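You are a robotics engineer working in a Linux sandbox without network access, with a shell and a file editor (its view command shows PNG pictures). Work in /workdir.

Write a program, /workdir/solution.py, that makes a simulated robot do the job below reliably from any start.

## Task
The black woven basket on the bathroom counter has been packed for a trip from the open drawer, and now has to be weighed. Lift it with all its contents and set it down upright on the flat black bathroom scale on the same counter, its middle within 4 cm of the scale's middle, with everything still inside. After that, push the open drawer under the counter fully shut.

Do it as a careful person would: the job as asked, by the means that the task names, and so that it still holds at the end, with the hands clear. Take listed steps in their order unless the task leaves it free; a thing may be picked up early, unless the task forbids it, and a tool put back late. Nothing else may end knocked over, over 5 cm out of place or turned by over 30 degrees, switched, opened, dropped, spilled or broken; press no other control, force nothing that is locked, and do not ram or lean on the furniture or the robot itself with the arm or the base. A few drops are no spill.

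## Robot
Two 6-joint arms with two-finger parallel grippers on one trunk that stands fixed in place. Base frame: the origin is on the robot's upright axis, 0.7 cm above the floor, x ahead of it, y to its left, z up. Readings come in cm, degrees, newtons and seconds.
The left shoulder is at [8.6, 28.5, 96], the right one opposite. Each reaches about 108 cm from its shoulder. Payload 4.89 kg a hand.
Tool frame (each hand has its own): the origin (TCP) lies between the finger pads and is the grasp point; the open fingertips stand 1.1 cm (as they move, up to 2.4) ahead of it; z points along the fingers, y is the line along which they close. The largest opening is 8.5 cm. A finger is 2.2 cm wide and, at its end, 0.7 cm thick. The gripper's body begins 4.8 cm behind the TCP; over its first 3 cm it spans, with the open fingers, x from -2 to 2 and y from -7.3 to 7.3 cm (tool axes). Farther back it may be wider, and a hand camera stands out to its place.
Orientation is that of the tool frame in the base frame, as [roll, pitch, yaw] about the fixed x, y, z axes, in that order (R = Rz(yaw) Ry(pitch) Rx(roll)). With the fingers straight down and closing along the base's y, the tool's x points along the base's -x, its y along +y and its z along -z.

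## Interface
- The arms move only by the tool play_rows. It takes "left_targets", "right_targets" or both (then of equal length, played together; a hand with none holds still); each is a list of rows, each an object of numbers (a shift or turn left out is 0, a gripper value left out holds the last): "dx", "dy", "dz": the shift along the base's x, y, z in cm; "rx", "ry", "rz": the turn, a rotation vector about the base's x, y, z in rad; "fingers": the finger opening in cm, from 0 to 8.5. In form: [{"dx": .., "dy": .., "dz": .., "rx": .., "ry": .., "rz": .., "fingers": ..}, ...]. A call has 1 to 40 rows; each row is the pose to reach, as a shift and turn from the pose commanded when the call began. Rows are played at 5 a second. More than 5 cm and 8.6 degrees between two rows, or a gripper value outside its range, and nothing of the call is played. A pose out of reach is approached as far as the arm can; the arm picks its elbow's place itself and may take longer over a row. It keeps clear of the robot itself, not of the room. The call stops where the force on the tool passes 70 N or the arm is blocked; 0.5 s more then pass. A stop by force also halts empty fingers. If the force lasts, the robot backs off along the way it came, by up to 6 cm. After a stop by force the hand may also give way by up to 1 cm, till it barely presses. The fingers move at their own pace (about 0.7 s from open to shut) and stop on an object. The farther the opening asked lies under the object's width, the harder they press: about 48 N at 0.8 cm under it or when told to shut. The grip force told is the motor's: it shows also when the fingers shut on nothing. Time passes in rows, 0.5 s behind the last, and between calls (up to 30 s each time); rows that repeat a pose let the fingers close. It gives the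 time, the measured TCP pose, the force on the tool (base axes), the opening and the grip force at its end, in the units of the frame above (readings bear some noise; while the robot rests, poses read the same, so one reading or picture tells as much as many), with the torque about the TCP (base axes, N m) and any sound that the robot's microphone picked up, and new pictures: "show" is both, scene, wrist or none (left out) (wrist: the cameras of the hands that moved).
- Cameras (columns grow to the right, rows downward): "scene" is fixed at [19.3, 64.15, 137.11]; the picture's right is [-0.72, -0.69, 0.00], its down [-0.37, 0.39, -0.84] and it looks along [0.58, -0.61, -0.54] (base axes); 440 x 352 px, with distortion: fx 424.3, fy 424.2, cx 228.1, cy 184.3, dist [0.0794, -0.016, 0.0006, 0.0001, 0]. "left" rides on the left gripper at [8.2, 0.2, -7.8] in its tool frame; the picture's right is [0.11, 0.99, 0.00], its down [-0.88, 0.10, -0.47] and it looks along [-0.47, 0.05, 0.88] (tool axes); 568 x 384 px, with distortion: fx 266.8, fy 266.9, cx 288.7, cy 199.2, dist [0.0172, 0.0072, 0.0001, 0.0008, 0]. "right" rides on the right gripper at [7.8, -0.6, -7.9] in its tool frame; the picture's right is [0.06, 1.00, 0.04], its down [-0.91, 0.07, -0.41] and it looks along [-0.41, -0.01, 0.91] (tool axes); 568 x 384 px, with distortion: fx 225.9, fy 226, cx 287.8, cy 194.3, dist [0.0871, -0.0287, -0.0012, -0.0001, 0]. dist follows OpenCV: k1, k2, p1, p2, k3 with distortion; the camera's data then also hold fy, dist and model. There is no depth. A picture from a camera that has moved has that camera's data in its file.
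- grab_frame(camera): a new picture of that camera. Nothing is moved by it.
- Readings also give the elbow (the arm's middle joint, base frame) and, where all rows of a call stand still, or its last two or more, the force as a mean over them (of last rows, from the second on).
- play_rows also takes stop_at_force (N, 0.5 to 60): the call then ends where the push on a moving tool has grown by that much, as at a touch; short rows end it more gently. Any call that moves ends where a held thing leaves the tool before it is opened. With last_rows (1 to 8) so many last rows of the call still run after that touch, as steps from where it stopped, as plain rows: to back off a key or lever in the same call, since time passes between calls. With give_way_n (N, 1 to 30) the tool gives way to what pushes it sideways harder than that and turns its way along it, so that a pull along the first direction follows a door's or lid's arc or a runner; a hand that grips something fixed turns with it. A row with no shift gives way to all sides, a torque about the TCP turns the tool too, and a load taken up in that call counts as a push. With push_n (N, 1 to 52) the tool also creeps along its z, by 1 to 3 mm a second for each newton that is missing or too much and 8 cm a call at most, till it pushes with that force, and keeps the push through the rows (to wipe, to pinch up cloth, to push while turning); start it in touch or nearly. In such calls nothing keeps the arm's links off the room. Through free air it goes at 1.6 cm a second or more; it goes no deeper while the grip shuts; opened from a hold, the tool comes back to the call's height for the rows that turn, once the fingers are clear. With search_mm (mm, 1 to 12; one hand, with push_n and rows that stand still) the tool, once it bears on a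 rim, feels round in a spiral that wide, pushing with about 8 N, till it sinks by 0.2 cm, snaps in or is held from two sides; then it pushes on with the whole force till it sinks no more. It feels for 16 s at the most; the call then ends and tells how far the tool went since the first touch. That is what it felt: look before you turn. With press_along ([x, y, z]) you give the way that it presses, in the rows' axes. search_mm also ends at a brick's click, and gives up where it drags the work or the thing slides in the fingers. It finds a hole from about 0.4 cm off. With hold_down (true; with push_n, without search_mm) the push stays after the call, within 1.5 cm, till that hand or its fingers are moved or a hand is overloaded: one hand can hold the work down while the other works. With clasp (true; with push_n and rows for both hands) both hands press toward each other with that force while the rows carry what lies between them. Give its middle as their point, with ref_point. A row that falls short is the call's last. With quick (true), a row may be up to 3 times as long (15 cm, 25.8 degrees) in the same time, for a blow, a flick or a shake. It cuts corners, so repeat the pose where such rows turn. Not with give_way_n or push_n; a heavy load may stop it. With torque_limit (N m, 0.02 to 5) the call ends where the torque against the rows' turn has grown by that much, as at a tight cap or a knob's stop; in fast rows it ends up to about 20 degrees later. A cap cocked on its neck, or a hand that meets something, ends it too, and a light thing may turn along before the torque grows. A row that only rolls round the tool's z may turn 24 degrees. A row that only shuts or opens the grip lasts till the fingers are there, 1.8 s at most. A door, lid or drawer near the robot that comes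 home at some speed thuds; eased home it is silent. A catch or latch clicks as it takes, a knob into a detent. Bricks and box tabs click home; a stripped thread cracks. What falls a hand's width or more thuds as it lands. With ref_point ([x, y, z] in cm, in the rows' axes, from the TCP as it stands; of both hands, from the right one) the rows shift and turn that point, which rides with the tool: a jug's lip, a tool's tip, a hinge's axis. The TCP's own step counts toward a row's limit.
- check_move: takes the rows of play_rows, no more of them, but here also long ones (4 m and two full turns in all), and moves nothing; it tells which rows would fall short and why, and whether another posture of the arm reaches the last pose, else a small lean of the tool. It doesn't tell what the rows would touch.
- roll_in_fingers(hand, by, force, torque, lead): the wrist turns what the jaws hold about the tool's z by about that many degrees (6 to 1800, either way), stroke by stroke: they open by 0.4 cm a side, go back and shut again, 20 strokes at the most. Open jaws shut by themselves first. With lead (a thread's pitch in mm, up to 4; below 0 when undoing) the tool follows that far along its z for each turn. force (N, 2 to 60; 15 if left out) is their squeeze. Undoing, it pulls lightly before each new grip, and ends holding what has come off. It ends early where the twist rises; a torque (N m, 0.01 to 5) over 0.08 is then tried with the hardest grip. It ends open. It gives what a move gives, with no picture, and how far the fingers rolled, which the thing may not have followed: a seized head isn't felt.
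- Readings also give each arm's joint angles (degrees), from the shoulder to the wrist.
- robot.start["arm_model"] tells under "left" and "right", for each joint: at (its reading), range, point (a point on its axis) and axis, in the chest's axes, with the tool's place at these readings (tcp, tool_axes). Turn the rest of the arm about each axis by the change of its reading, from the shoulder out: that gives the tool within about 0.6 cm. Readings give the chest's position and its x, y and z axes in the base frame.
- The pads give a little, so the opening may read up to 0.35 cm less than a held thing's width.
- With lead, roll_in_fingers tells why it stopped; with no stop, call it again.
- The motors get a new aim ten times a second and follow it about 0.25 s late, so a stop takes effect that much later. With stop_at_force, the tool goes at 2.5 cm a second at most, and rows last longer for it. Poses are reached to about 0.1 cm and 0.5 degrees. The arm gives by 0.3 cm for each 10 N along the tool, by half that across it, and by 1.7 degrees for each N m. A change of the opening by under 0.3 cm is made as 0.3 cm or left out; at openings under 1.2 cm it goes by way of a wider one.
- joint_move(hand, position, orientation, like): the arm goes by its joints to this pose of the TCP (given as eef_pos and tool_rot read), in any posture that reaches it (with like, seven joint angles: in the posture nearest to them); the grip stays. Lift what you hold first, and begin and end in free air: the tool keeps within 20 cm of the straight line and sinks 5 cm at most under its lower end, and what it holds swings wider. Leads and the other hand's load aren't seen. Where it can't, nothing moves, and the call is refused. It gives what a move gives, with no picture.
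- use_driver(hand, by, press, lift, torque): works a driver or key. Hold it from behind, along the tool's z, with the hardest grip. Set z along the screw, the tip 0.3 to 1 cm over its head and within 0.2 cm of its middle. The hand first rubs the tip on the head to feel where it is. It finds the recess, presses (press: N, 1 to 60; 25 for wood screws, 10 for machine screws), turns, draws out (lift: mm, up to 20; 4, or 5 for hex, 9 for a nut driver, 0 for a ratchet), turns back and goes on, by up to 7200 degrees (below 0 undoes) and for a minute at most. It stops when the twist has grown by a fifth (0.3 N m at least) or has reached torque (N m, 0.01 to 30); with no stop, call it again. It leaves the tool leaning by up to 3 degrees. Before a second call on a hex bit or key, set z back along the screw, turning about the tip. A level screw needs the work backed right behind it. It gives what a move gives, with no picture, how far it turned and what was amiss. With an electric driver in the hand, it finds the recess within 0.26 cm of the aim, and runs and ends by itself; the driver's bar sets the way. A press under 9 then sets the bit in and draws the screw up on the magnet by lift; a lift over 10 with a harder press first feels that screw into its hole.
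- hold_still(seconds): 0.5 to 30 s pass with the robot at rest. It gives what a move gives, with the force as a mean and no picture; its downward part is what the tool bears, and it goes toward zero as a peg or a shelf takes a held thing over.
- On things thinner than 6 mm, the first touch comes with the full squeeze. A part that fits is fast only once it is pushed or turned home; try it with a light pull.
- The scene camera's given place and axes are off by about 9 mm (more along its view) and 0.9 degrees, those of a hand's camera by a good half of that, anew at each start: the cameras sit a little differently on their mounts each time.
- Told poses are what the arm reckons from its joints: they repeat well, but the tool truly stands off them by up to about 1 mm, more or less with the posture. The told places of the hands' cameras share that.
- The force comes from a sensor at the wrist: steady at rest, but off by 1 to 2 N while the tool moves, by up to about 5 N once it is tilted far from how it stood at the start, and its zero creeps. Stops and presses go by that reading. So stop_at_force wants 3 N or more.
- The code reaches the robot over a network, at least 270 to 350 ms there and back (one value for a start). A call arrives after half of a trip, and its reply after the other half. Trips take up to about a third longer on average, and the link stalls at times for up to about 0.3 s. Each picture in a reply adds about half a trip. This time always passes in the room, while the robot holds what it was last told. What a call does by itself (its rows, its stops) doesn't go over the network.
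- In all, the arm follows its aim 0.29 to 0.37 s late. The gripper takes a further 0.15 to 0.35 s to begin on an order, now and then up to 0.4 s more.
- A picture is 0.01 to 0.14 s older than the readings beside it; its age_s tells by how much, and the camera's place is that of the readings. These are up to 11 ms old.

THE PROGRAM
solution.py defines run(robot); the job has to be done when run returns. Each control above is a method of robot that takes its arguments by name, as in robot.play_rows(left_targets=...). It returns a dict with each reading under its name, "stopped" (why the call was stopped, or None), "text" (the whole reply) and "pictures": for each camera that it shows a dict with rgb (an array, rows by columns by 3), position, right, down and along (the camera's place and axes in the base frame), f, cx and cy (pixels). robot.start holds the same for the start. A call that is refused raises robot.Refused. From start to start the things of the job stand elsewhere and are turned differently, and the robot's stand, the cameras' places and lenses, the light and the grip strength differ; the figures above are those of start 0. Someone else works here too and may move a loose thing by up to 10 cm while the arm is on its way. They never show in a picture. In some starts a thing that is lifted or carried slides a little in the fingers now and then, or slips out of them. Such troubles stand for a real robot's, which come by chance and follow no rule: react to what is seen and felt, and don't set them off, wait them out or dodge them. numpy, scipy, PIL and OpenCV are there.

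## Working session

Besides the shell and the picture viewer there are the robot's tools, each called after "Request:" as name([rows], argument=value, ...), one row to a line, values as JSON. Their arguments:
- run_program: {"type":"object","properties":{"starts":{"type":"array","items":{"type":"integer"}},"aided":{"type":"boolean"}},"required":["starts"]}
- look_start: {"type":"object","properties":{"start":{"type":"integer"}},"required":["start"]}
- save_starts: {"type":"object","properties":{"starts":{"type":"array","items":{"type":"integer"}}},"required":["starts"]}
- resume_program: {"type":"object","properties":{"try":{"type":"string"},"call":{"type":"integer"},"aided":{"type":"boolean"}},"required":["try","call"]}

Start 0 reads:
time: 0.0
left_eef_pos: [55.05, 37.85, 111.39]
left_tool_rot: [-180.0, 0.0, 180.0]
left_contact_force: [0.0, 0.0, 0.0]
left_moment: [0.0, 0.0, 0.0]
left_opening: 8.5
left_finger_force: 0.0
left_joint angles: [-11.0, -2.3, 0.0, 96.5, 94.2, 90.0, -11.0]
left_elbow: [4.41, 41.01, 138.5]
right_eef_pos: [57.82, -18.89, 107.25]
right_tool_rot: [-180.0, 0.0, 180.0]
right_contact_force: [0.0, 0.0, 0.0]
right_moment: [0.0, 0.0, 0.0]
right_opening: 8.5
right_finger_force: 0.0
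right_joint angles: [10.4, 8.8, 0.0, 90.8, 99.6, 90.0, 10.4]
right_elbow: [12.3, -40.09, 137.99]
chest position: [-0.0, -0.01, 96.01]
chest axes: [[1.0, -0.0003, 0.0], [0.0003, 1.0, 0.0], [0.0, 0.0, 1.0]]
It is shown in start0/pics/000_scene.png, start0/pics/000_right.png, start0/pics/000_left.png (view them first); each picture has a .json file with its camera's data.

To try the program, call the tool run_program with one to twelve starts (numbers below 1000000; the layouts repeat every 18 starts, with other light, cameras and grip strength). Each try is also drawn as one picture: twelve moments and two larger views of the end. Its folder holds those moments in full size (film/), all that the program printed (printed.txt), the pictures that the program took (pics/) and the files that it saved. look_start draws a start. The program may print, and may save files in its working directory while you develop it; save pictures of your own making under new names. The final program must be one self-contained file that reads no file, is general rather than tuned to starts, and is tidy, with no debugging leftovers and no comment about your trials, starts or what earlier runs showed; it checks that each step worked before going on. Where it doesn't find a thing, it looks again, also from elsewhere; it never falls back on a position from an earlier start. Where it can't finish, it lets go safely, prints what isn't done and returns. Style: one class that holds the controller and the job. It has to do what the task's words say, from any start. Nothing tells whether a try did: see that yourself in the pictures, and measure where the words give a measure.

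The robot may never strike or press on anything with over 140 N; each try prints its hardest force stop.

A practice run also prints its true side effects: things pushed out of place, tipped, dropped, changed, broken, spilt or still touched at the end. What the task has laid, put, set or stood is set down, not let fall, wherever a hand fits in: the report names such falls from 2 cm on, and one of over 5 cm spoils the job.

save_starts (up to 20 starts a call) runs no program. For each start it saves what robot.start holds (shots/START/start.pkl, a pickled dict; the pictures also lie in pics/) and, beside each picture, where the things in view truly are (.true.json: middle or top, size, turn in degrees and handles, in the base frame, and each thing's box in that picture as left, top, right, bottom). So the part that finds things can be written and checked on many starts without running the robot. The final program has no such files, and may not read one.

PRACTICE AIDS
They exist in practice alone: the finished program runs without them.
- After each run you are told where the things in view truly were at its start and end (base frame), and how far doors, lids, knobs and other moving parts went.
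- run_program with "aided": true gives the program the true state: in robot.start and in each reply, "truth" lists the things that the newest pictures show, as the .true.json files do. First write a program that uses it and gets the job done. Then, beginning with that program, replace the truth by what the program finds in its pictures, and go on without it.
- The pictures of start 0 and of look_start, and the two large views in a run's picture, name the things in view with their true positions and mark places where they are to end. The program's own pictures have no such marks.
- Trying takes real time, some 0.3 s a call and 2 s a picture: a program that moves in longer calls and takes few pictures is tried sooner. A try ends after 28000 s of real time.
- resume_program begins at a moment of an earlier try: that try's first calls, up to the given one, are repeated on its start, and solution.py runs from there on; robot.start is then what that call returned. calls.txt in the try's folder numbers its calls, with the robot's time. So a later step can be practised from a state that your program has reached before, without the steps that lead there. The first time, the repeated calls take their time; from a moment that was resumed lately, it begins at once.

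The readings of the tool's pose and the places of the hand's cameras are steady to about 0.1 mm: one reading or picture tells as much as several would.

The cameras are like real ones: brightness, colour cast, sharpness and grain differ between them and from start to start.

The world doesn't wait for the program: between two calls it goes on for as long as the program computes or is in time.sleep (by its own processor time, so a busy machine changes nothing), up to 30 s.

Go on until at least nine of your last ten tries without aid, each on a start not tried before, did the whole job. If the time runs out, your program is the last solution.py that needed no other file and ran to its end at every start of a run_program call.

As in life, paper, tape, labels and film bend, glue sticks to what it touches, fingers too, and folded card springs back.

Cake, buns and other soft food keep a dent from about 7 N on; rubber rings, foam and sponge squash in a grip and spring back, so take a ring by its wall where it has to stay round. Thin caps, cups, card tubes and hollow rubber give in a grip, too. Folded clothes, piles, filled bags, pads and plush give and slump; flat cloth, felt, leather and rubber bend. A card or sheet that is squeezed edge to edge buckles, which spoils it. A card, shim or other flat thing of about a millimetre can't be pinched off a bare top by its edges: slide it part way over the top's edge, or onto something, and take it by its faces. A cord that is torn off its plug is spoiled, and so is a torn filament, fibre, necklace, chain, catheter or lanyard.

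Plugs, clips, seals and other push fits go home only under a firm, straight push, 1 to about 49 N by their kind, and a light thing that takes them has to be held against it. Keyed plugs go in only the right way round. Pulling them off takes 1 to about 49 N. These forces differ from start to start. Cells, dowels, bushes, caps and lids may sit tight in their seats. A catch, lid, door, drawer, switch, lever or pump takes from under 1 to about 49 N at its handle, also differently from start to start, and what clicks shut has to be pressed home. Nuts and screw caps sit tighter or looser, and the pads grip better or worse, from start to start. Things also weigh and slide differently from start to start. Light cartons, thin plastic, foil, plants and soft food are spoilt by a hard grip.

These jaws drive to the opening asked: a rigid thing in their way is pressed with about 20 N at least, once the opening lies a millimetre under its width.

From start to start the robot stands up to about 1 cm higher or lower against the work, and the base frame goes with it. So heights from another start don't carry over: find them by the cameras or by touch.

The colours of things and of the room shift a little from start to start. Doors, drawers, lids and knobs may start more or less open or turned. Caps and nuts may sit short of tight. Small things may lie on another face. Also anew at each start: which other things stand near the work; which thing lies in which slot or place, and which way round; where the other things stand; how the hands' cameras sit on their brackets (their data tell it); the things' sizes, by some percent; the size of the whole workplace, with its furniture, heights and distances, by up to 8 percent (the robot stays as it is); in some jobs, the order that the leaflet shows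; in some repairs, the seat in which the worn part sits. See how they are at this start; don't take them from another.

```bash
cd /workdir; ls -laR . | head -50; cat start0/pics/*.json
```

```text
.:
total 16
drwxr-xr-x  4 agent agent 4096 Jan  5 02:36 .
drwxr-xr-x 22 root  root  4096 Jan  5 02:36 ..
drwxr-xr-x  2 agent agent 4096 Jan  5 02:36 pics
drwxr-xr-x  3 agent agent 4096 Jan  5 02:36 start0

./pics:
total 8
drwxr-xr-x 2 agent agent 4096 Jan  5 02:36 .
drwxr-xr-x 4 agent agent 4096 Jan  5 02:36 ..

./start0:
total 12
drwxr-xr-x 3 agent agent 4096 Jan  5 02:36 .
drwxr-xr-x 4 agent agent 4096 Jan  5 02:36 ..
drwxr-xr-x 2 agent agent 4096 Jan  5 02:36 pics

./start0/pics:
total 868
drwxr-xr-x 2 agent agent   4096 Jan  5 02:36 .
drwxr-xr-x 3 agent agent   4096 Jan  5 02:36 ..
-rw-r--r-- 1 agent agent    272 Jan  1  1970 000_left.json
-rw-r--r-- 1 agent agent 279613 Jan  1  1970 000_left.png
-rw-r--r-- 1 agent agent    278 Jan  1  1970 000_right.json
-rw-r--r-- 1 agent agent 295558 Jan  1  1970 000_right.png
-rw-r--r-- 1 agent agent    271 Jan  1  1970 000_scene.json
-rw-r--r-- 1 agent agent 282703 Jan  1  1970 000_scene.png
{"position": [46.69, 38.11, 119.28], "right": [-0.1078, 0.9941, -0.003], "down": [0.8766, 0.0965, 0.4714], "along": [0.469, 0.0481, -0.8819], "f": 266.8, "cx": 288.7, "cy": 199.2, "fy": 266.9, "dist": [0.0172, 0.0072, 0.0001, 0.0008, 0], "model": "radial", "age_s": 0.108}{"position": [49.91, -19.52, 115.11], "right": [-0.0611, 0.9974, -0.0393], "down": [0.9084, 0.0718, 0.412], "along": [0.4137, -0.0105, -0.9104], "f": 225.9, "cx": 287.8, "cy": 194.3, "fy": 226.0, "dist": [0.0871, -0.0287, -0.0012, -0.0001, 0], "model": "radial", "age_s": 0.096}{"position": [19.3, 64.15, 137.11], "right": [-0.7222, -0.6917, 0.0], "down": [-0.372, 0.3884, -0.843],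 "along": [0.5831, -0.6088, -0.5378], "f": 424.3, "cx": 228.1, "cy": 184.3, "fy": 424.2, "dist": [0.0794, -0.016, 0.0006, 0.0001, 0], "model": "radial", "age_s": 0.083}
```

View /workdir/start0/pics/000_scene.png

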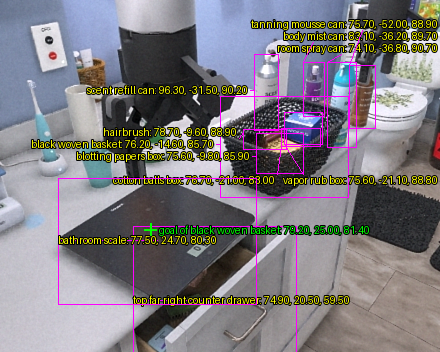

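View /workdir/start0/pics/000_right.png

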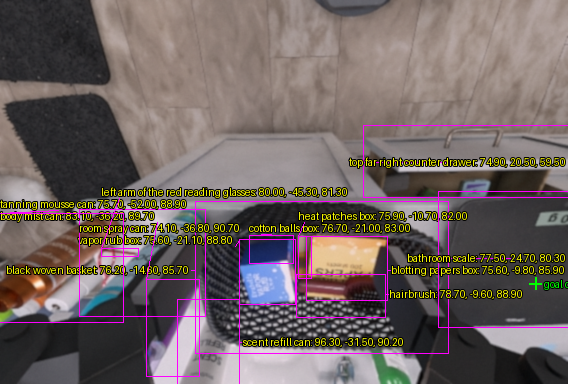

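View /workdir/start0/pics/000_left.png

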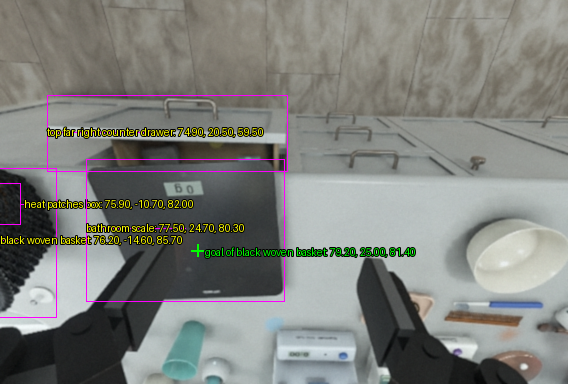

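Request:
save_starts(starts=[0,1,2,3,4,5,6,7,8,9,10,11,12,13,14,15,16,17,18,19])

```text
shots/0: start.pkl, pics/000_scene.true.json, pics/000_right.true.json, pics/000_left.true.json
shots/1: start.pkl, pics/000_scene.true.json, pics/000_right.true.json, pics/000_left.true.json
shots/2: start.pkl, pics/000_scene.true.json, pics/000_right.true.json, pics/000_left.true.json
shots/3: start.pkl, pics/000_scene.true.json, pics/000_right.true.json, pics/000_left.true.json
shots/4: start.pkl, pics/000_scene.true.json, pics/000_right.true.json, pics/000_left.true.json
shots/5: start.pkl, pics/000_scene.true.json, pics/000_right.true.json, pics/000_left.true.json
shots/6: start.pkl, pics/000_scene.true.json, pics/000_right.true.json, pics/000_left.true.json
shots/7: start.pkl, pics/000_scene.true.json, pics/000_right.true.json, pics/000_left.true.json
shots/8: start.pkl, pics/000_scene.true.json, pics/000_right.true.json, pics/000_left.true.json
shots/9: start.pkl, pics/000_scene.true.json, pics/000_right.true.json, pics/000_left.true.json
shots/10: start.pkl, pics/000_scene.true.json, pics/000_right.true.json, pics/000_left.true.json
shots/11: start.pkl, pics/000_scene.true.json, pics/000_right.true.json, pics/000_left.true.json
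shots/12: start.pkl, pics/000_scene.true.json, pics/000_right.true.json, pics/000_left.true.json
shots/13: start.pkl, pics/000_scene.true.json, pics/000_right.true.json, pics/000_left.true.json
shots/14: start.pkl, pics/000_scene.true.json, pics/000_right.true.json, pics/000_left.true.json
shots/15: start.pkl, pics/000_scene.true.json, pics/000_right.true.json, pics/000_left.true.json
shots/16: start.pkl, pics/000_scene.true.json, pics/000_right.true.json, pics/000_left.true.json
shots/17: start.pkl, pics/000_scene.true.json, pics/000_right.true.json, pics/000_left.true.json
shots/18: start.pkl, pics/000_scene.true.json, pics/000_right.true.json, pics/000_left.true.json
shots/19: start.pkl, pics/000_scene.true.json, pics/000_right.true.json, pics/000_left.true.json
```

```bash
cd /workdir; ls -R shots | head -40; cat shots/0/pics/*scene.true.json; nproc; python3 -V; python3 -c "import cv2, scipy; print(cv2.__version__, scipy.__version__)"; pip list 2>/dev/null
```

```text
shots:
0
1
10
11
12
13
14
15
16
17
18
19
2
3
4
5
6
7
8
9

shots/0:
pics
start.pkl

shots/0/pics:
000_left.json
000_left.png
000_left.true.json
000_right.json
000_right.png
000_right.true.json
000_scene.json
000_scene.png
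000_scene.true.json

shots/1:
pics
start.pkl
{"time_s": 0.0, "things": [{"name": "black woven basket", "centre": [76.2, -14.6, 85.7], "size": [21.9, 31.6, 13.1], "yaw": -176.0, "tilt": 0, "foot_top_z": [79.1, 92.2], "box": [220, 96, 348, 197]}, {"name": "bathroom scale pan", "top": [79.2, 25.0, 81.4], "size": [26.8, 21.4], "yaw": -81.0}, {"name": "top far right counter drawer", "centre": [74.9, 20.5, 59.5], "handles": [[56.7, 19.0, 63.6]], "moves": "slides", "axis": [-1.0, -0.08, 0.0], "now": 9.73, "shut_open": [0.0, 37.0], "box": [133, 226, 296, 370]}, {"name": "vapor rub box", "centre": [75.6, -21.1, 88.8], "size": [7.3, 6.6, 4.9], "yaw": -168.0, "tilt": 0, "foot_top_z": [86.4, 91.3], "box": [284, 112, 322, 144]}, {"name": "blotting papers box", "centre": [75.6, -9.8, 85.9], "size": [10.7, 12.2, 2.9], "yaw": -90.0, "tilt": 0, "foot_top_z": [84.4, 87.4], "box": [256, 133, 303, 173]}, {"name": "room spray can", "centre": [74.1, -36.8, 90.7], "size": [5.8, 5.6, 23.2], "yaw": -90.0, "tilt": 0, "foot_top_z": [79.1, 102.3], "box": [327, 62, 356, 147]}, {"name": "hairbrush", "centre": [78.7, -9.6, 88.9], "size": [14.6, 5.4, 3.1], "yaw": 88.0, "tilt": 0, "foot_top_z": [87.4, 90.5], "box": [243, 129, 286, 149]}, {"name": "cotton balls box", "centre": [76.7, -21.0, 83.0], "size": [10.2, 6.8, 6.8], "yaw": -176.0, "tilt": 0, "foot_top_z": [79.6, 86.4], "box": [281, 128, 320, 146]}, {"name": "heat patches box", "centre": [75.9, -10.7, 82.0], "size": [12.2, 10.7, 4.9], "yaw": -86.0, "tilt": 0, "foot_top_z": [79.6, 84.4]}, {"name": "body mist can", "centre": [83.1, -36.2, 89.7], "size": [4.5, 4.5, 21.2], "yaw": -105.0, "tilt": 0, "foot_top_z": [79.1, 100.3], "box": [303, 62, 324, 116]}, {"name": "bathroom scale", "centre": [77.5, 24.7, 80.3], "size": [29.2, 29.2, 2.3], "yaw": -81.0,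 "tilt": 0, "foot_top_z": [79.1, 81.4], "box": [58, 178, 256, 304]}, {"name": "tanning mousse can", "centre": [75.7, -52.0, 88.9], "size": [5.4, 5.4, 19.7], "yaw": -115.0, "tilt": 0, "foot_top_z": [79.1, 98.7], "box": [349, 65, 375, 128]}, {"name": "left arm of the red reading glasses", "centre": [80.0, -45.3, 81.3], "handles": [[80.0, -45.1, 81.7]], "moves": "turns", "axis": [0.0, 0.0, -1.0], "pivot": [79.1, -51.5, 82.0], "now": -0.0, "shut_open": [0.0, 80.0]}, {"name": "scent refill can", "centre": [96.3, -31.5, 90.2], "size": [6.6, 6.6, 22.2], "yaw": -100.0, "tilt": 0, "foot_top_z": [79.1, 101.3], "box": [254, 54, 278, 130]}]}2
Python 3.13.15
4.12.0 1.16.1
```

```bash
cd /workdir; mkdir -p dev; cat > dev/summ.py <<'E'
import json,pickle,sys,glob
import numpy as np
def truth(s):
    d={}
    for c in ['scene','left','right']:
        for t in json.load(open(f'/workdir/shots/{s}/pics/000_{c}.true.json'))['things']:
            d[t['name']]=t
    return d
if __name__=='__main__':
  for s in range(20):
    d=truth(s); st=pickle.load(open(f'shots/{s}/start.pkl','rb'))
    print('==',s,st['left_eef_pos'],st['right_eef_pos'],st['pictures']['scene']['position'],st['pictures']['scene']['along'])
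    for n,t in d.items():
        t=dict(t); t.pop('box',0); t.pop('name')
        if any(k in n for k in['basket','scale','drawer']): print('  ',n,t)
    print('   others',[(n,t.get('centre')) for n,t in d.items() if not any(k in n for k in['basket','scale','drawer'])])
  print(st.keys()); print(st['arm_model']); print(st['text']); print({k:v for k,v in st['pictures']['left'].items() if k!='rgb'})
E
python3 dev/summ.py
```

```text
== 0 [55.05, 37.85, 111.39] [57.82, -18.89, 107.25] [ 19.3   64.15 137.11] [ 0.5831 -0.6088 -0.5378]
   black woven basket {'centre': [76.2, -14.6, 85.7], 'size': [21.9, 31.6, 13.1], 'yaw': -176.0, 'tilt': 0, 'foot_top_z': [79.1, 92.2]}
   bathroom scale pan {'top': [79.2, 25.0, 81.4], 'size': [26.8, 21.4], 'yaw': -81.0}
   top far right counter drawer {'centre': [74.9, 20.5, 59.5], 'handles': [[56.7, 19.0, 63.6]], 'moves': 'slides', 'axis': [-1.0, -0.08, 0.0], 'now': 9.73, 'shut_open': [0.0, 37.0]}
   bathroom scale {'centre': [77.5, 24.7, 80.3], 'size': [29.2, 29.2, 2.3], 'yaw': -81.0, 'tilt': 0, 'foot_top_z': [79.1, 81.4]}
   others [('vapor rub box', [75.6, -21.1, 88.8]), ('blotting papers box', [75.6, -9.8, 85.9]), ('room spray can', [74.1, -36.8, 90.7]), ('hairbrush', [78.7, -9.6, 88.9]), ('cotton balls box', [76.7, -21.0, 83.0]), ('heat patches box', [75.9, -10.7, 82.0]), ('body mist can', [83.1, -36.2, 89.7]), ('tanning mousse can', [75.7, -52.0, 88.9]), ('left arm of the red reading glasses', [80.0, -45.3, 81.3]), ('scent refill can', [96.3, -31.5, 90.2])]
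== 1 [52.48, 19.6, 108.59] [63.01, -23.38, 105.35] [ 62.83  85.28 183.67] [ 0.0882 -0.6665 -0.7403]
   black woven basket {'centre': [76.4, -28.1, 83.5], 'size': [20.9, 30.2, 12.6], 'yaw': 169.0, 'tilt': 0, 'foot_top_z': [77.2, 89.7]}
   bathroom scale pan {'top': [89.2, 23.4, 79.4], 'size': [25.7, 20.5], 'yaw': -103.0}
   top far right counter drawer {'centre': [79.0, 4.8, 58.4], 'handles': [[61.5, 5.7, 62.4]], 'moves': 'slides', 'axis': [-1.0, 0.05, 0.0], 'now': 9.3, 'shut_open': [0.0, 35.3]}
   others [('vapor rub box', [74.2, -33.9, 86.5]), ('blotting papers box', [77.1, -23.5, 83.7]), ('hairbrush', [80.0, -24.1, 86.6]), ('heat patches box', [77.1, -24.4, 80.0]), ('cotton balls box', [75.3, -34.1, 80.9]), ('room spray can', [71.0, -49.4, 88.3]), ('body mist can', [79.7, -49.9, 87.3]), ('scent refill can', [92.8, -47.1, 87.8]), ('basin stopper', [96.7, -14.5, 78.4])]
== 2 [55.9, 37.38, 110.82] [59.47, -20.61, 113.9] [ 16.59 -58.79 139.91] [ 0.5305  0.7042 -0.4718]
   black woven basket {'centre': [76.0, -17.3, 91.4], 'size': [23.1, 33.4, 13.9], 'yaw': -176.0, 'tilt': 0, 'foot_top_z': [84.5, 98.3]}
   bathroom scale pan {'top': [82.3, 21.5, 86.9], 'size': [28.4, 22.6], 'yaw': -88.0}
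   top far right counter drawer {'centre': [76.0, 19.0, 63.7], 'handles': [[56.6, 18.4, 68.1]], 'moves': 'slides', 'axis': [-1.0, -0.03, 0.0], 'now': 10.28, 'shut_open': [0.0, 39.1]}
   bathroom scale {'centre': [80.5, 21.4, 85.7], 'size': [30.8, 30.8, 2.5], 'yaw': -88.0, 'tilt': 0, 'foot_top_z': [84.5, 86.9]}
   others [('vapor rub box', [75.3, -24.2, 94.7]), ('blotting papers box', [75.5, -12.2, 91.7]), ('hairbrush', [78.8, -12.1, 94.8]), ('room spray can', [72.4, -41.4, 96.7]), ('cotton balls box', [76.5, -24.1, 88.6]), ('heat patches box', [75.7, -13.2, 87.6]), ('body mist can', [81.9, -41.1, 95.7]), ('scent refill can', [96.1, -36.8, 96.2]), ('tanning mousse can', [73.5, -57.5, 94.8]), ('left arm of the red reading glasses', [78.3, -50.6, 86.8])]
== 3 [59.63, 40.45, 104.33] [53.64, -16.2, 106.83] [ 33.73  71.95 130.07] [ 0.3763 -0.7587 -0.5318]
   black woven basket {'centre': [73.2, -16.0, 82.9], 'size': [21.2, 30.6, 12.7], 'yaw': -177.0, 'tilt': 0, 'foot_top_z': [76.5, 89.2]}
   bathroom scale pan {'top': [78.8, 20.7, 78.7], 'size': [26.0, 20.7], 'yaw': -88.0}
   top far right counter drawer {'centre': [72.7, 16.9, 57.5], 'handles': [[55.0, 16.1, 61.5]], 'moves': 'slides', 'axis': [-1.0, -0.05, 0.0], 'now': 9.43, 'shut_open': [0.0, 35.8]}
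   bathroom scale {'centre': [77.1, 20.6, 77.6], 'size': [28.3, 28.3, 2.3], 'yaw': -88.0, 'tilt': 0, 'foot_top_z': [76.5, 78.7]}
   others [('vapor rub box', [72.4, -22.2, 85.9]), ('blotting papers box', [72.7, -11.3, 83.1]), ('hairbrush', [75.8, -11.2, 86.0]), ('cotton balls box', [73.5, -22.2, 80.3]), ('heat patches box', [73.0, -12.2, 79.3]), ('room spray can', [70.1, -38.6, 87.7]), ('body mist can', [78.9, -38.2, 86.8]), ('silver ring', [89.1, 55.7, 77.1]), ('soaking bowl', [72.6, 73.5, 79.6])]
== 4 [53.3, 37.71, 113.43] [47.07, -5.68, 116.75] [ 38.37 -61.99 146.4 ] [ 0.2146  0.8238 -0.5246]
   black woven basket {'centre': [73.9, -8.2, 92.1], 'size': [23.2, 33.5, 13.9], 'yaw': -173.0, 'tilt': 0, 'foot_top_z': [85.1, 99.0]}
   bathroom scale pan {'top': [81.3, 28.3, 87.6], 'size': [28.5, 22.7], 'yaw': -82.0}
   top far right counter drawer {'centre': [72.5, 27.9, 64.3], 'handles': [[53.1, 26.2, 68.7]], 'moves': 'slides', 'axis': [-1.0, -0.09, 0.0], 'now': 10.32, 'shut_open': [0.0, 39.2]}
   bathroom scale {'centre': [79.4, 28.0, 86.3], 'size': [31.0, 31.0, 2.5], 'yaw': -82.0, 'tilt': 0, 'foot_top_z': [85.1, 87.6]}
   others [('vapor rub box', [73.5, -15.1, 95.4]), ('blotting papers box', [73.0, -3.1, 92.3]), ('hairbrush', [76.3, -2.8, 95.5]), ('heat patches box', [73.4, -4.1, 88.2]), ('cotton balls box', [74.7, -15.0, 89.2]), ('room spray can', [72.2, -32.9, 97.4])]
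== 5 [52.14, 20.66, 120.56] [53.48, -16.6, 117.58] [ 47.11 -69.54 156.82] [ 0.1991  0.7258 -0.6584]
   black woven basket {'centre': [77.9, -24.9, 92.4], 'size': [23.3, 33.6, 14.0], 'yaw': 177.0, 'tilt': 0, 'foot_top_z': [85.4, 99.4]}
   bathroom scale pan {'top': [91.5, 9.3, 87.9], 'size': [28.6, 22.8], 'yaw': -104.0}
   top far right counter drawer {'centre': [82.7, 12.5, 64.6], 'handles': [[63.3, 14.2, 69.0]], 'moves': 'slides', 'axis': [-1.0, 0.09, 0.0], 'now': 10.35, 'shut_open': [0.0, 39.3]}
   others [('vapor rub box', [76.3, -31.7, 95.8]), ('blotting papers box', [77.9, -19.8, 92.7]), ('hairbrush', [81.2, -20.0, 95.9]), ('heat patches box', [78.1, -20.8, 88.6]), ('cotton balls box', [77.6, -31.8, 89.6]), ('room spray can', [71.7, -47.5, 97.8])]
== 6 [57.88, 37.22, 105.62] [61.97, -17.95, 107.77] [ 29.54 -68.29 130.59] [ 0.3541  0.8236 -0.4431]
   black woven basket {'centre': [74.2, -17.8, 81.3], 'size': [20.8, 30.1, 12.5], 'yaw': -180.0, 'tilt': 0, 'foot_top_z': [75.0, 87.5]}
   bathroom scale pan {'top': [84.7, 33.8, 77.3], 'size': [25.5, 20.4], 'yaw': -83.0}
   top far right counter drawer {'centre': [75.4, 14.7, 56.4], 'handles': [[58.0, 14.2, 60.3]], 'moves': 'slides', 'axis': [-1.0, -0.03, 0.0], 'now': 9.26, 'shut_open': [0.0, 35.2]}
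   bathroom scale {'centre': [83.0, 33.6, 76.2], 'size': [27.8, 27.8, 2.2], 'yaw': -83.0, 'tilt': 0, 'foot_top_z': [75.0, 77.3]}
   others [('vapor rub box', [73.2, -23.9, 84.3]), ('hairbrush', [77.0, -13.2, 84.4]), ('blotting papers box', [74.0, -13.2, 81.5]), ('cotton balls box', [74.3, -23.9, 78.7]), ('heat patches box', [74.2, -14.1, 77.8]), ('room spray can', [71.9, -39.7, 86.1]), ('body mist can', [80.5, -39.5, 85.1]), ('scent refill can', [93.3, -35.7, 85.6]), ('basin stopper', [88.7, -4.5, 76.2])]
== 7 [54.87, 39.7, 108.37] [54.37, -13.58, 116.48] [ 40.83  78.4  145.8 ] [ 0.4334 -0.6934 -0.5756]
   black woven basket {'centre': [82.7, -9.6, 90.2], 'size': [23.1, 33.3, 13.9], 'yaw': -177.0, 'tilt': 0, 'foot_top_z': [83.3, 97.1]}
   bathroom scale pan {'top': [95.0, 29.9, 85.7], 'size': [28.3, 22.6], 'yaw': -97.0}
   top far right counter drawer {'centre': [80.9, 26.1, 62.6], 'handles': [[61.6, 24.5, 67.0]], 'moves': 'slides', 'axis': [-1.0, -0.09, 0.0], 'now': 10.26, 'shut_open': [0.0, 39.0]}
   others [('vapor rub box', [81.8, -16.4, 93.5]), ('blotting papers box', [82.3, -4.5, 90.5]), ('room spray can', [80.4, -34.3, 95.5]), ('hairbrush', [85.6, -4.4, 93.6]), ('cotton balls box', [83.0, -16.4, 87.4]), ('heat patches box', [82.5, -5.5, 86.4])]
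== 8 [65.17, 30.35, 104.22] [52.3, -20.1, 109.55] [ 26.46  62.8  140.78] [ 0.5064 -0.5368 -0.6748]
   black woven basket {'centre': [76.6, -17.6, 81.8], 'size': [20.9, 30.2, 12.6], 'yaw': -180.0, 'tilt': 0, 'foot_top_z': [75.5, 88.1]}
   bathroom scale pan {'top': [86.1, 23.8, 77.8], 'size': [25.7, 20.5], 'yaw': -102.0}
   top far right counter drawer {'centre': [77.8, 14.5, 56.8], 'handles': [[60.3, 14.5, 60.7]], 'moves': 'slides', 'axis': [-1.0, 0.0, 0.0], 'now': 9.31, 'shut_open': [0.0, 35.4]}
   bathroom scale {'centre': [84.4, 24.2, 76.6], 'size': [27.9, 27.9, 2.2], 'yaw': -102.0, 'tilt': 0, 'foot_top_z': [75.5, 77.8]}
   others [('vapor rub box', [75.5, -23.8, 84.8]), ('room spray can', [72.8, -40.1, 86.6]), ('blotting papers box', [76.4, -13.0, 82.0]), ('hairbrush', [79.4, -13.1, 84.9]), ('cotton balls box', [76.6, -23.8, 79.3]), ('heat patches box', [76.6, -13.9, 78.3]), ('body mist can', [81.5, -40.1, 85.7])]
== 9 [56.46, 28.42, 116.77] [53.47, -16.75, 118.63] [ -1.46  75.29 169.67] [ 0.5854 -0.5739 -0.5727]
   black woven basket {'centre': [74.4, -29.6, 92.4], 'size': [23.6, 34.0, 14.1], 'yaw': 178.0, 'tilt': 0, 'foot_top_z': [85.3, 99.5]}
   bathroom scale pan {'top': [90.0, 14.2, 87.8], 'size': [28.9, 23.0], 'yaw': -115.0}
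   top far right counter drawer {'centre': [79.7, 7.7, 64.2], 'handles': [[60.1, 9.6, 68.7]], 'moves': 'slides', 'axis': [-1.0, 0.1, 0.0], 'now': 10.47, 'shut_open': [0.0, 39.8]}
   others [('blotting papers box', [74.4, -24.3, 92.7]), ('hairbrush', [77.8, -24.6, 95.9]), ('vapor rub box', [72.9, -36.4, 95.8]), ('heat patches box', [74.6, -25.4, 88.5]), ('cotton balls box', [74.1, -36.5, 89.5]), ('room spray can', [68.1, -52.8, 97.8])]
== 10 [54.64, 30.11, 104.94] [52.27, -19.99, 108.85] [  12.01 -135.43  175.54] [ 0.2705  0.8392 -0.4718]
   black woven basket {'centre': [72.3, -21.9, 85.5], 'size': [21.8, 31.4, 13.1], 'yaw': -179.0, 'tilt': 0, 'foot_top_z': [79.0, 92.0]}
   bathroom scale pan {'top': [80.6, 30.6, 81.3], 'size': [26.7, 21.3], 'yaw': -102.0}
   top far right counter drawer {'centre': [72.4, 12.9, 59.5], 'handles': [[54.2, 12.2, 63.6]], 'moves': 'slides', 'axis': [-1.0, -0.04, 0.0], 'now': 9.67, 'shut_open': [0.0, 36.8]}
   bathroom scale {'centre': [78.9, 30.9, 80.1], 'size': [29.0, 29.0, 2.3], 'yaw': -102.0, 'tilt': 0, 'foot_top_z': [79.0, 81.3]}
   others [('vapor rub box', [71.3, -28.3, 88.6]), ('blotting papers box', [72.0, -17.0, 85.7]), ('hairbrush', [75.1, -17.1, 88.7]), ('heat patches box', [72.2, -18.0, 81.9]), ('cotton balls box', [72.4, -28.2, 82.8]), ('room spray can', [69.1, -44.0, 90.5]), ('body mist can', [78.1, -43.8, 89.5])]
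== 11 [70.03, 23.54, 101.34] [68.07, -29.43, 101.54] [ 21.99 -70.23 136.73] [ 0.3827  0.7346 -0.5603]
   black woven basket {'centre': [68.5, -27.0, 81.3], 'size': [20.7, 29.9, 12.4], 'yaw': 176.0, 'tilt': 0, 'foot_top_z': [75.1, 87.5]}
   bathroom scale pan {'top': [79.6, 14.2, 77.3], 'size': [25.4, 20.3], 'yaw': -93.0}
   top far right counter drawer {'centre': [71.2, 6.2, 56.5], 'handles': [[53.9, 7.1, 60.4]], 'moves': 'slides', 'axis': [-1.0, 0.05, 0.0], 'now': 9.21, 'shut_open': [0.0, 35.0]}
   bathroom scale {'centre': [77.9, 14.3, 76.2], 'size': [27.6, 27.6, 2.2], 'yaw': -93.0, 'tilt': 0, 'foot_top_z': [75.1, 77.3]}
   others [('vapor rub box', [66.9, -33.0, 84.3]), ('hairbrush', [71.5, -22.6, 84.4]), ('blotting papers box', [68.6, -22.4, 81.5]), ('cotton balls box', [68.0, -33.0, 78.7]), ('heat patches box', [68.7, -23.3, 77.8]), ('room spray can', [63.3, -47.4, 86.0]), ('body mist can', [71.9, -47.9, 85.1]), ('scent refill can', [84.8, -45.2, 85.6]), ('left arm of the red reading glasses', [67.9, -56.1, 77.2]), ('basin stopper', [90.8, -14.6, 76.3]), ('tanning mousse can', [63.0, -61.8, 84.4]), ('right arm of the red reading glasses', [79.1, -59.1, 77.2])]
== 12 [51.11, 32.07, 113.36] [54.55, -12.87, 108.25] [  9.56 133.14 166.56] [ 0.4011 -0.78   -0.4803]
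   black woven basket {'centre': [77.0, -13.9, 86.2], 'size': [21.9, 31.7, 13.2], 'yaw': -178.0, 'tilt': 0, 'foot_top_z': [79.6, 92.7]}
   bathroom scale pan {'top': [87.2, 20.2, 81.9], 'size': [26.9, 21.4], 'yaw': -89.0}
   top far right counter drawer {'centre': [78.6, 19.9, 59.9], 'handles': [[60.3, 19.6, 64.1]], 'moves': 'slides', 'axis': [-1.0, -0.02, 0.0], 'now': 9.75, 'shut_open': [0.0, 37.0]}
   others [('vapor rub box', [76.1, -20.4, 89.3]), ('blotting papers box', [76.6, -9.1, 86.4]), ('hairbrush', [79.7, -9.0, 89.4]), ('heat patches box', [76.8, -10.0, 82.5]), ('cotton balls box', [77.2, -20.3, 83.5]), ('room spray can', [74.3, -37.3, 91.2]), ('body mist can', [83.4, -37.2, 90.2])]
== 13 [57.58, 43.43, 120.19] [45.9, -12.01, 120.26] [ 32.77 -53.79 159.77] [ 0.4641  0.6008 -0.6509]
   black woven basket {'centre': [75.9, -18.9, 95.5], 'size': [24.0, 34.7, 14.4], 'yaw': -180.0, 'tilt': 0, 'foot_top_z': [88.3, 102.7]}
   bathroom scale pan {'top': [82.3, 23.6, 90.9], 'size': [29.4, 23.5], 'yaw': -86.0}
   top far right counter drawer {'centre': [76.4, 20.3, 66.8], 'handles': [[56.4, 19.5, 71.4]], 'moves': 'slides', 'axis': [-1.0, -0.04, 0.0], 'now': 10.66, 'shut_open': [0.0, 40.5]}
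   bathroom scale {'centre': [80.4, 23.5, 89.6], 'size': [32.0, 32.0, 2.6], 'yaw': -86.0, 'tilt': 0, 'foot_top_z': [88.3, 90.9]}
   others [('vapor rub box', [74.6, -26.0, 99.0]), ('blotting papers box', [75.6, -13.6, 95.8]), ('hairbrush', [79.1, -13.7, 99.1]), ('heat patches box', [75.9, -14.7, 91.5]), ('cotton balls box', [75.9, -26.0, 92.6])]
== 14 [63.54, 28.98, 107.34] [61.64, -24.01, 104.31] [ 12.28  64.39 135.36] [ 0.6665 -0.5663 -0.4849]
   black woven basket {'centre': [78.2, -20.3, 83.6], 'size': [21.0, 30.3, 12.6], 'yaw': -177.0, 'tilt': 0, 'foot_top_z': [77.3, 89.9]}
   bathroom scale pan {'top': [84.9, 31.2, 79.6], 'size': [25.8, 20.5], 'yaw': -98.0}
   top far right counter drawer {'centre': [78.3, 12.2, 58.5], 'handles': [[60.7, 11.2, 62.5]], 'moves': 'slides', 'axis': [-1.0, -0.06, 0.0], 'now': 9.33, 'shut_open': [0.0, 35.5]}
   bathroom scale {'centre': [83.2, 31.4, 78.5], 'size': [28.0, 28.0, 2.2], 'yaw': -98.0, 'tilt': 0, 'foot_top_z': [77.3, 79.6]}
   others [('vapor rub box', [77.4, -26.5, 86.7]), ('blotting papers box', [77.7, -15.6, 83.9]), ('hairbrush', [80.7, -15.5, 86.8]), ('cotton balls box', [78.5, -26.4, 81.1]), ('room spray can', [76.3, -42.7, 88.4]), ('heat patches box', [78.0, -16.5, 80.1]), ('body mist can', [84.9, -42.3, 87.5]), ('tanning mousse can', [77.6, -57.3, 86.8]), ('left arm of the red reading glasses', [81.8, -51.0, 79.5]), ('scent refill can', [97.7, -38.1, 88.0]), ('basin stopper', [96.0, -13.0, 78.6])]
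== 15 [48.24, 28.65, 119.21] [53.59, -16.36, 114.3] [ 58.69 -65.34 155.48] [ 0.0499  0.7711 -0.6347]
   black woven basket {'centre': [79.6, -14.9, 92.8], 'size': [23.5, 34.0, 14.1], 'yaw': -174.0, 'tilt': 0, 'foot_top_z': [85.8, 99.9]}
   bathroom scale pan {'top': [81.3, 27.6, 88.3], 'size': [28.9, 23.0], 'yaw': -64.0}
   top far right counter drawer {'centre': [77.6, 23.0, 64.6], 'handles': [[58.1, 20.8, 69.1]], 'moves': 'slides', 'axis': [-0.99, -0.11, 0.0], 'now': 10.47, 'shut_open': [0.0, 39.8]}
   bathroom scale {'centre': [79.6, 26.8, 87.0], 'size': [31.4, 31.4, 2.5], 'yaw': -64.0, 'tilt': 0, 'foot_top_z': [85.8, 88.3]}
   others [('vapor rub box', [79.0, -21.9, 96.2]), ('blotting papers box', [78.9, -9.7, 93.1]), ('hairbrush', [82.2, -9.5, 96.3]), ('heat patches box', [79.2, -10.8, 88.9]), ('cotton balls box', [80.2, -21.8, 89.9]), ('room spray can', [78.8, -38.6, 98.2]), ('body mist can', [88.5, -37.6, 97.2])]
== 16 [52.31, 37.66, 107.23] [53.56, -16.44, 106.39] [ 43.37 -91.01 166.87] [ 0.1355  0.7827 -0.6075]
   black woven basket {'centre': [74.7, -15.3, 82.9], 'size': [20.9, 30.1, 12.5], 'yaw': 178.0, 'tilt': 0, 'foot_top_z': [76.6, 89.1]}
   bathroom scale pan {'top': [85.6, 26.5, 78.8], 'size': [25.6, 20.4], 'yaw': -108.0}
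   top far right counter drawer {'centre': [75.8, 17.3, 57.9], 'handles': [[58.3, 16.9, 61.9]], 'moves': 'slides', 'axis': [-1.0, -0.02, 0.0], 'now': 9.28, 'shut_open': [0.0, 35.3]}
   bathroom scale {'centre': [84.0, 27.0, 77.7], 'size': [27.8, 27.8, 2.2], 'yaw': -108.0, 'tilt': 0, 'foot_top_z': [76.6, 78.8]}
   others [('vapor rub box', [73.4, -21.4, 85.9]), ('blotting papers box', [74.6, -10.6, 83.1]), ('hairbrush', [77.6, -10.8, 86.0]), ('cotton balls box', [74.5, -21.4, 80.3]), ('room spray can', [71.8, -37.2, 87.7]), ('heat patches box', [74.8, -11.6, 79.4]), ('body mist can', [80.4, -37.1, 86.7])]
== 17 [52.79, 18.84, 110.23] [52.39, -19.9, 118.19] [ 43.82  69.63 201.89] [ 0.2457 -0.5585 -0.7923]
   black woven basket {'centre': [70.7, -29.9, 92.1], 'size': [23.4, 33.8, 14.0], 'yaw': 180.0, 'tilt': 0, 'foot_top_z': [85.1, 99.1]}
   bathroom scale pan {'top': [86.5, 20.9, 87.6], 'size': [28.7, 22.9], 'yaw': -90.0}
   top far right counter drawer {'centre': [75.2, 8.0, 64.1], 'handles': [[55.7, 9.6, 68.6]], 'moves': 'slides', 'axis': [-1.0, 0.08, 0.0], 'now': 10.39, 'shut_open': [0.0, 39.5]}
   bathroom scale {'centre': [84.6, 20.9, 86.4], 'size': [31.2, 31.2, 2.5], 'yaw': -90.0, 'tilt': 0, 'foot_top_z': [85.1, 87.6]}
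   others [('hairbrush', [73.8, -24.8, 95.6]), ('blotting papers box', [70.5, -24.7, 92.4]), ('vapor rub box', [69.4, -36.7, 95.5]), ('heat patches box', [70.7, -25.7, 88.2]), ('cotton balls box', [70.7, -36.7, 89.3]), ('room spray can', [64.4, -52.3, 97.5])]
== 18 [57.8, 39.85, 106.45] [54.72, -12.24, 106.88] [ 18.03  35.92 157.67] [ 0.5212 -0.3431 -0.7814]
   black woven basket {'centre': [76.2, -14.6, 85.7], 'size': [21.9, 31.6, 13.1], 'yaw': -176.0, 'tilt': 0, 'foot_top_z': [79.1, 92.2]}
   bathroom scale pan {'top': [79.2, 25.0, 81.4], 'size': [26.8, 21.4], 'yaw': -81.0}
   top far right counter drawer {'centre': [74.9, 20.5, 59.5], 'handles': [[56.7, 19.0, 63.6]], 'moves': 'slides', 'axis': [-1.0, -0.08, 0.0], 'now': 9.73, 'shut_open': [0.0, 37.0]}
   bathroom scale {'centre': [77.5, 24.7, 80.3], 'size': [29.2, 29.2, 2.3], 'yaw': -81.0, 'tilt': 0, 'foot_top_z': [79.1, 81.4]}
   others [('vapor rub box', [75.6, -21.1, 88.8]), ('blotting papers box', [75.6, -9.8, 85.9]), ('hairbrush', [78.7, -9.6, 88.9]), ('heat patches box', [75.9, -10.7, 82.0]), ('cotton balls box', [76.7, -21.0, 83.0]), ('room spray can', [74.1, -36.8, 90.7]), ('body mist can', [83.1, -36.2, 89.7])]
== 19 [51.43, 22.37, 109.41] [60.48, -27.26, 108.7] [ 46.42  76.99 136.1 ] [ 0.3386 -0.8048 -0.4875]
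   black woven basket {'centre': [76.4, -28.1, 83.5], 'size': [20.9, 30.2, 12.6], 'yaw': 169.0, 'tilt': 0, 'foot_top_z': [77.2, 89.7]}
   bathroom scale pan {'top': [89.2, 23.4, 79.4], 'size': [25.7, 20.5], 'yaw': -103.0}
   top far right counter drawer {'centre': [79.0, 4.8, 58.4], 'handles': [[61.5, 5.7, 62.4]], 'moves': 'slides', 'axis': [-1.0, 0.05, 0.0], 'now': 9.3, 'shut_open': [0.0, 35.3]}
   others [('vapor rub box', [74.2, -33.9, 86.5]), ('blotting papers box', [77.1, -23.5, 83.7]), ('hairbrush', [80.0, -24.1, 86.6]), ('cotton balls box', [75.3, -34.1, 80.9]), ('room spray can', [71.0, -49.4, 88.3]), ('heat patches box', [77.1, -24.4, 80.0]), ('body mist can', [79.7, -49.9, 87.3]), ('scent refill can', [92.8, -47.1, 87.8]), ('tanning mousse can', [70.7, -64.0, 86.6])]
dict_keys(['stopped', 'text', 'time', 'left_eef_pos', 'left_tool_rot', 'left_contact_force', 'left_moment', 'left_opening', 'left_finger_force', 'left_joint angles', 'left_elbow', 'right_eef_pos', 'right_tool_rot', 'right_contact_force', 'right_moment', 'right_opening', 'right_finger_force', 'right_joint angles', 'right_elbow', 'chest position', 'chest axes', 'pictures', 'arm_model'])
{'left': {'at': [7.62, -1.67, 0.0, 98.77, 97.03, 89.98, 7.68], 'range': [[-170.0, 170.0], [-95.0, 112.0], [0.0, 0.0], [2.0, 164.0], [-66.0, 273.0], [-170.0, 170.0], [-175.0, 175.0]], 'point': [[6.0, 42.0, 0.0], [4.17, 28.32, 0.0], [4.17, 28.32, 0.0], [4.68, 41.47, 42.48], [43.24, 36.31, 37.63], [41.55, 23.72, 37.63], [51.45, 22.4, 27.62]], 'axis': [[0.0, 0.0, -1.0], [0.1326, 0.9912, 0.0], [0.0, 0.0, 0.0], [0.1326, 0.9912, 0.0], [-0.1326, -0.9912, 0.0], [0.9912, -0.1326, -0.0014], [0.0014, 0.0001, 1.0]], 'slides': [False, False, False, False, False, False, False], 'tcp': [51.43, 22.4, 13.42], 'tool_axes': [[-1.0, -0.0011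, 0.0014], [-0.0011, 1.0, -0.0001], [-0.0014, -0.0001, -1.0]]}, 'right': {'at': [1.4, 8.04, 0.0, 89.53, 97.58, 89.99, 1.39], 'range': [[-170.0, 170.0], [-95.0, 112.0], [0.0, 0.0], [2.0, 164.0], [-66.0, 273.0], [-170.0, 170.0], [-175.0, 175.0]], 'point': [[6.0, -42.0, 0.0], [5.66, -28.2, 0.0], [5.66, -28.2, 0.0], [11.93, -41.16, 42.08], [50.77, -40.21, 36.92], [50.46, -27.51, 36.92], [60.46, -27.26, 26.92]], 'axis': [[0.0, 0.0, 1.0], [-0.0244, 0.9997, 0.0], [0.0, 0.0, 0.0], [-0.0244, 0.9997, 0.0], [0.0244, -0.9997, 0.0], [-0.9997, -0.0244, -0.0001], [0.0001, 0.0002, -1.0]], 'slides': [False, False, False, False, False, False, False], 'tcp': [60.46, -27.26, 12.71], 'tool_axes': [[-1.0, -0.0001, -0.0001], [-0.0001, 1.0, 0.0002], [0.0001, 0.0002, -1.0]]}}
time: 0.0
left_eef_pos: [51.43, 22.37, 109.41]
left_tool_rot: [-180.0, -0.1, -179.9]
left_contact_force: [0.0, 0.0, 0.0]
left_moment: [0.0, 0.0, 0.0]
left_opening: 8.52
left_finger_force: 0.1
left_joint angles: [7.6, -1.7, 0.0, 98.8, 97.0, 90.0, 7.7]
left_elbow: [4.69, 41.5, 138.51]
right_eef_pos: [60.48, -27.26, 108.7]
right_tool_rot: [-180.0, 0.0, -180.0]
right_contact_force: [0.0, 0.0, 0.0]
right_moment: [0.0, 0.0, 0.0]
right_opening: 8.52
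right_finger_force: 0.1
right_joint angles: [1.4, 8.0, 0.0, 89.5, 97.6, 90.0, 1.4]
right_elbow: [11.89, -41.2, 138.1]
chest position: [-0.0, -0.01, 95.98]
chest axes: [[1.0, 0.0, 0.0], [0.0, 1.0, 0.0], [0.0, 0.0, 1.0]]
{'position': array([ 43.11,  23.01, 117.48]), 'right': array([ 0.0687,  0.9974, -0.0212]), 'down': array([ 0.8819, -0.0507,  0.4687]), 'along': array([ 0.4665, -0.0509, -0.8831]), 'f': 231.5, 'cx': 285.4, 'cy': 186.6, 'fy': 231.8, 'dist': array([ 0.0779, -0.0024,  0.0008,  0.0008,  0.    ]), 'model': 'radial', 'age_s': 0.049}
```

```bash
cd /workdir; cat > dev/mont.py <<'E'
import cv2,numpy as np
for c,n,sc in [('scene',4,1),('left',3,1),('right',3,1)]:
  for k,r in enumerate([range(0,9),range(9,18)]):
    ims=[cv2.imread(f'shots/{s}/pics/000_{c}.png') for s in r]
    for s,i in zip(r,ims): cv2.putText(i,str(s),(5,25),0,0.9,(0,0,255),2)
    cv2.imwrite(f'dev/m_{c}{k}.png',np.vstack([np.hstack(ims[i:i+3]) for i in (0,3,6)]))
E
python3 dev/mont.py
```

```text
(no output)
```

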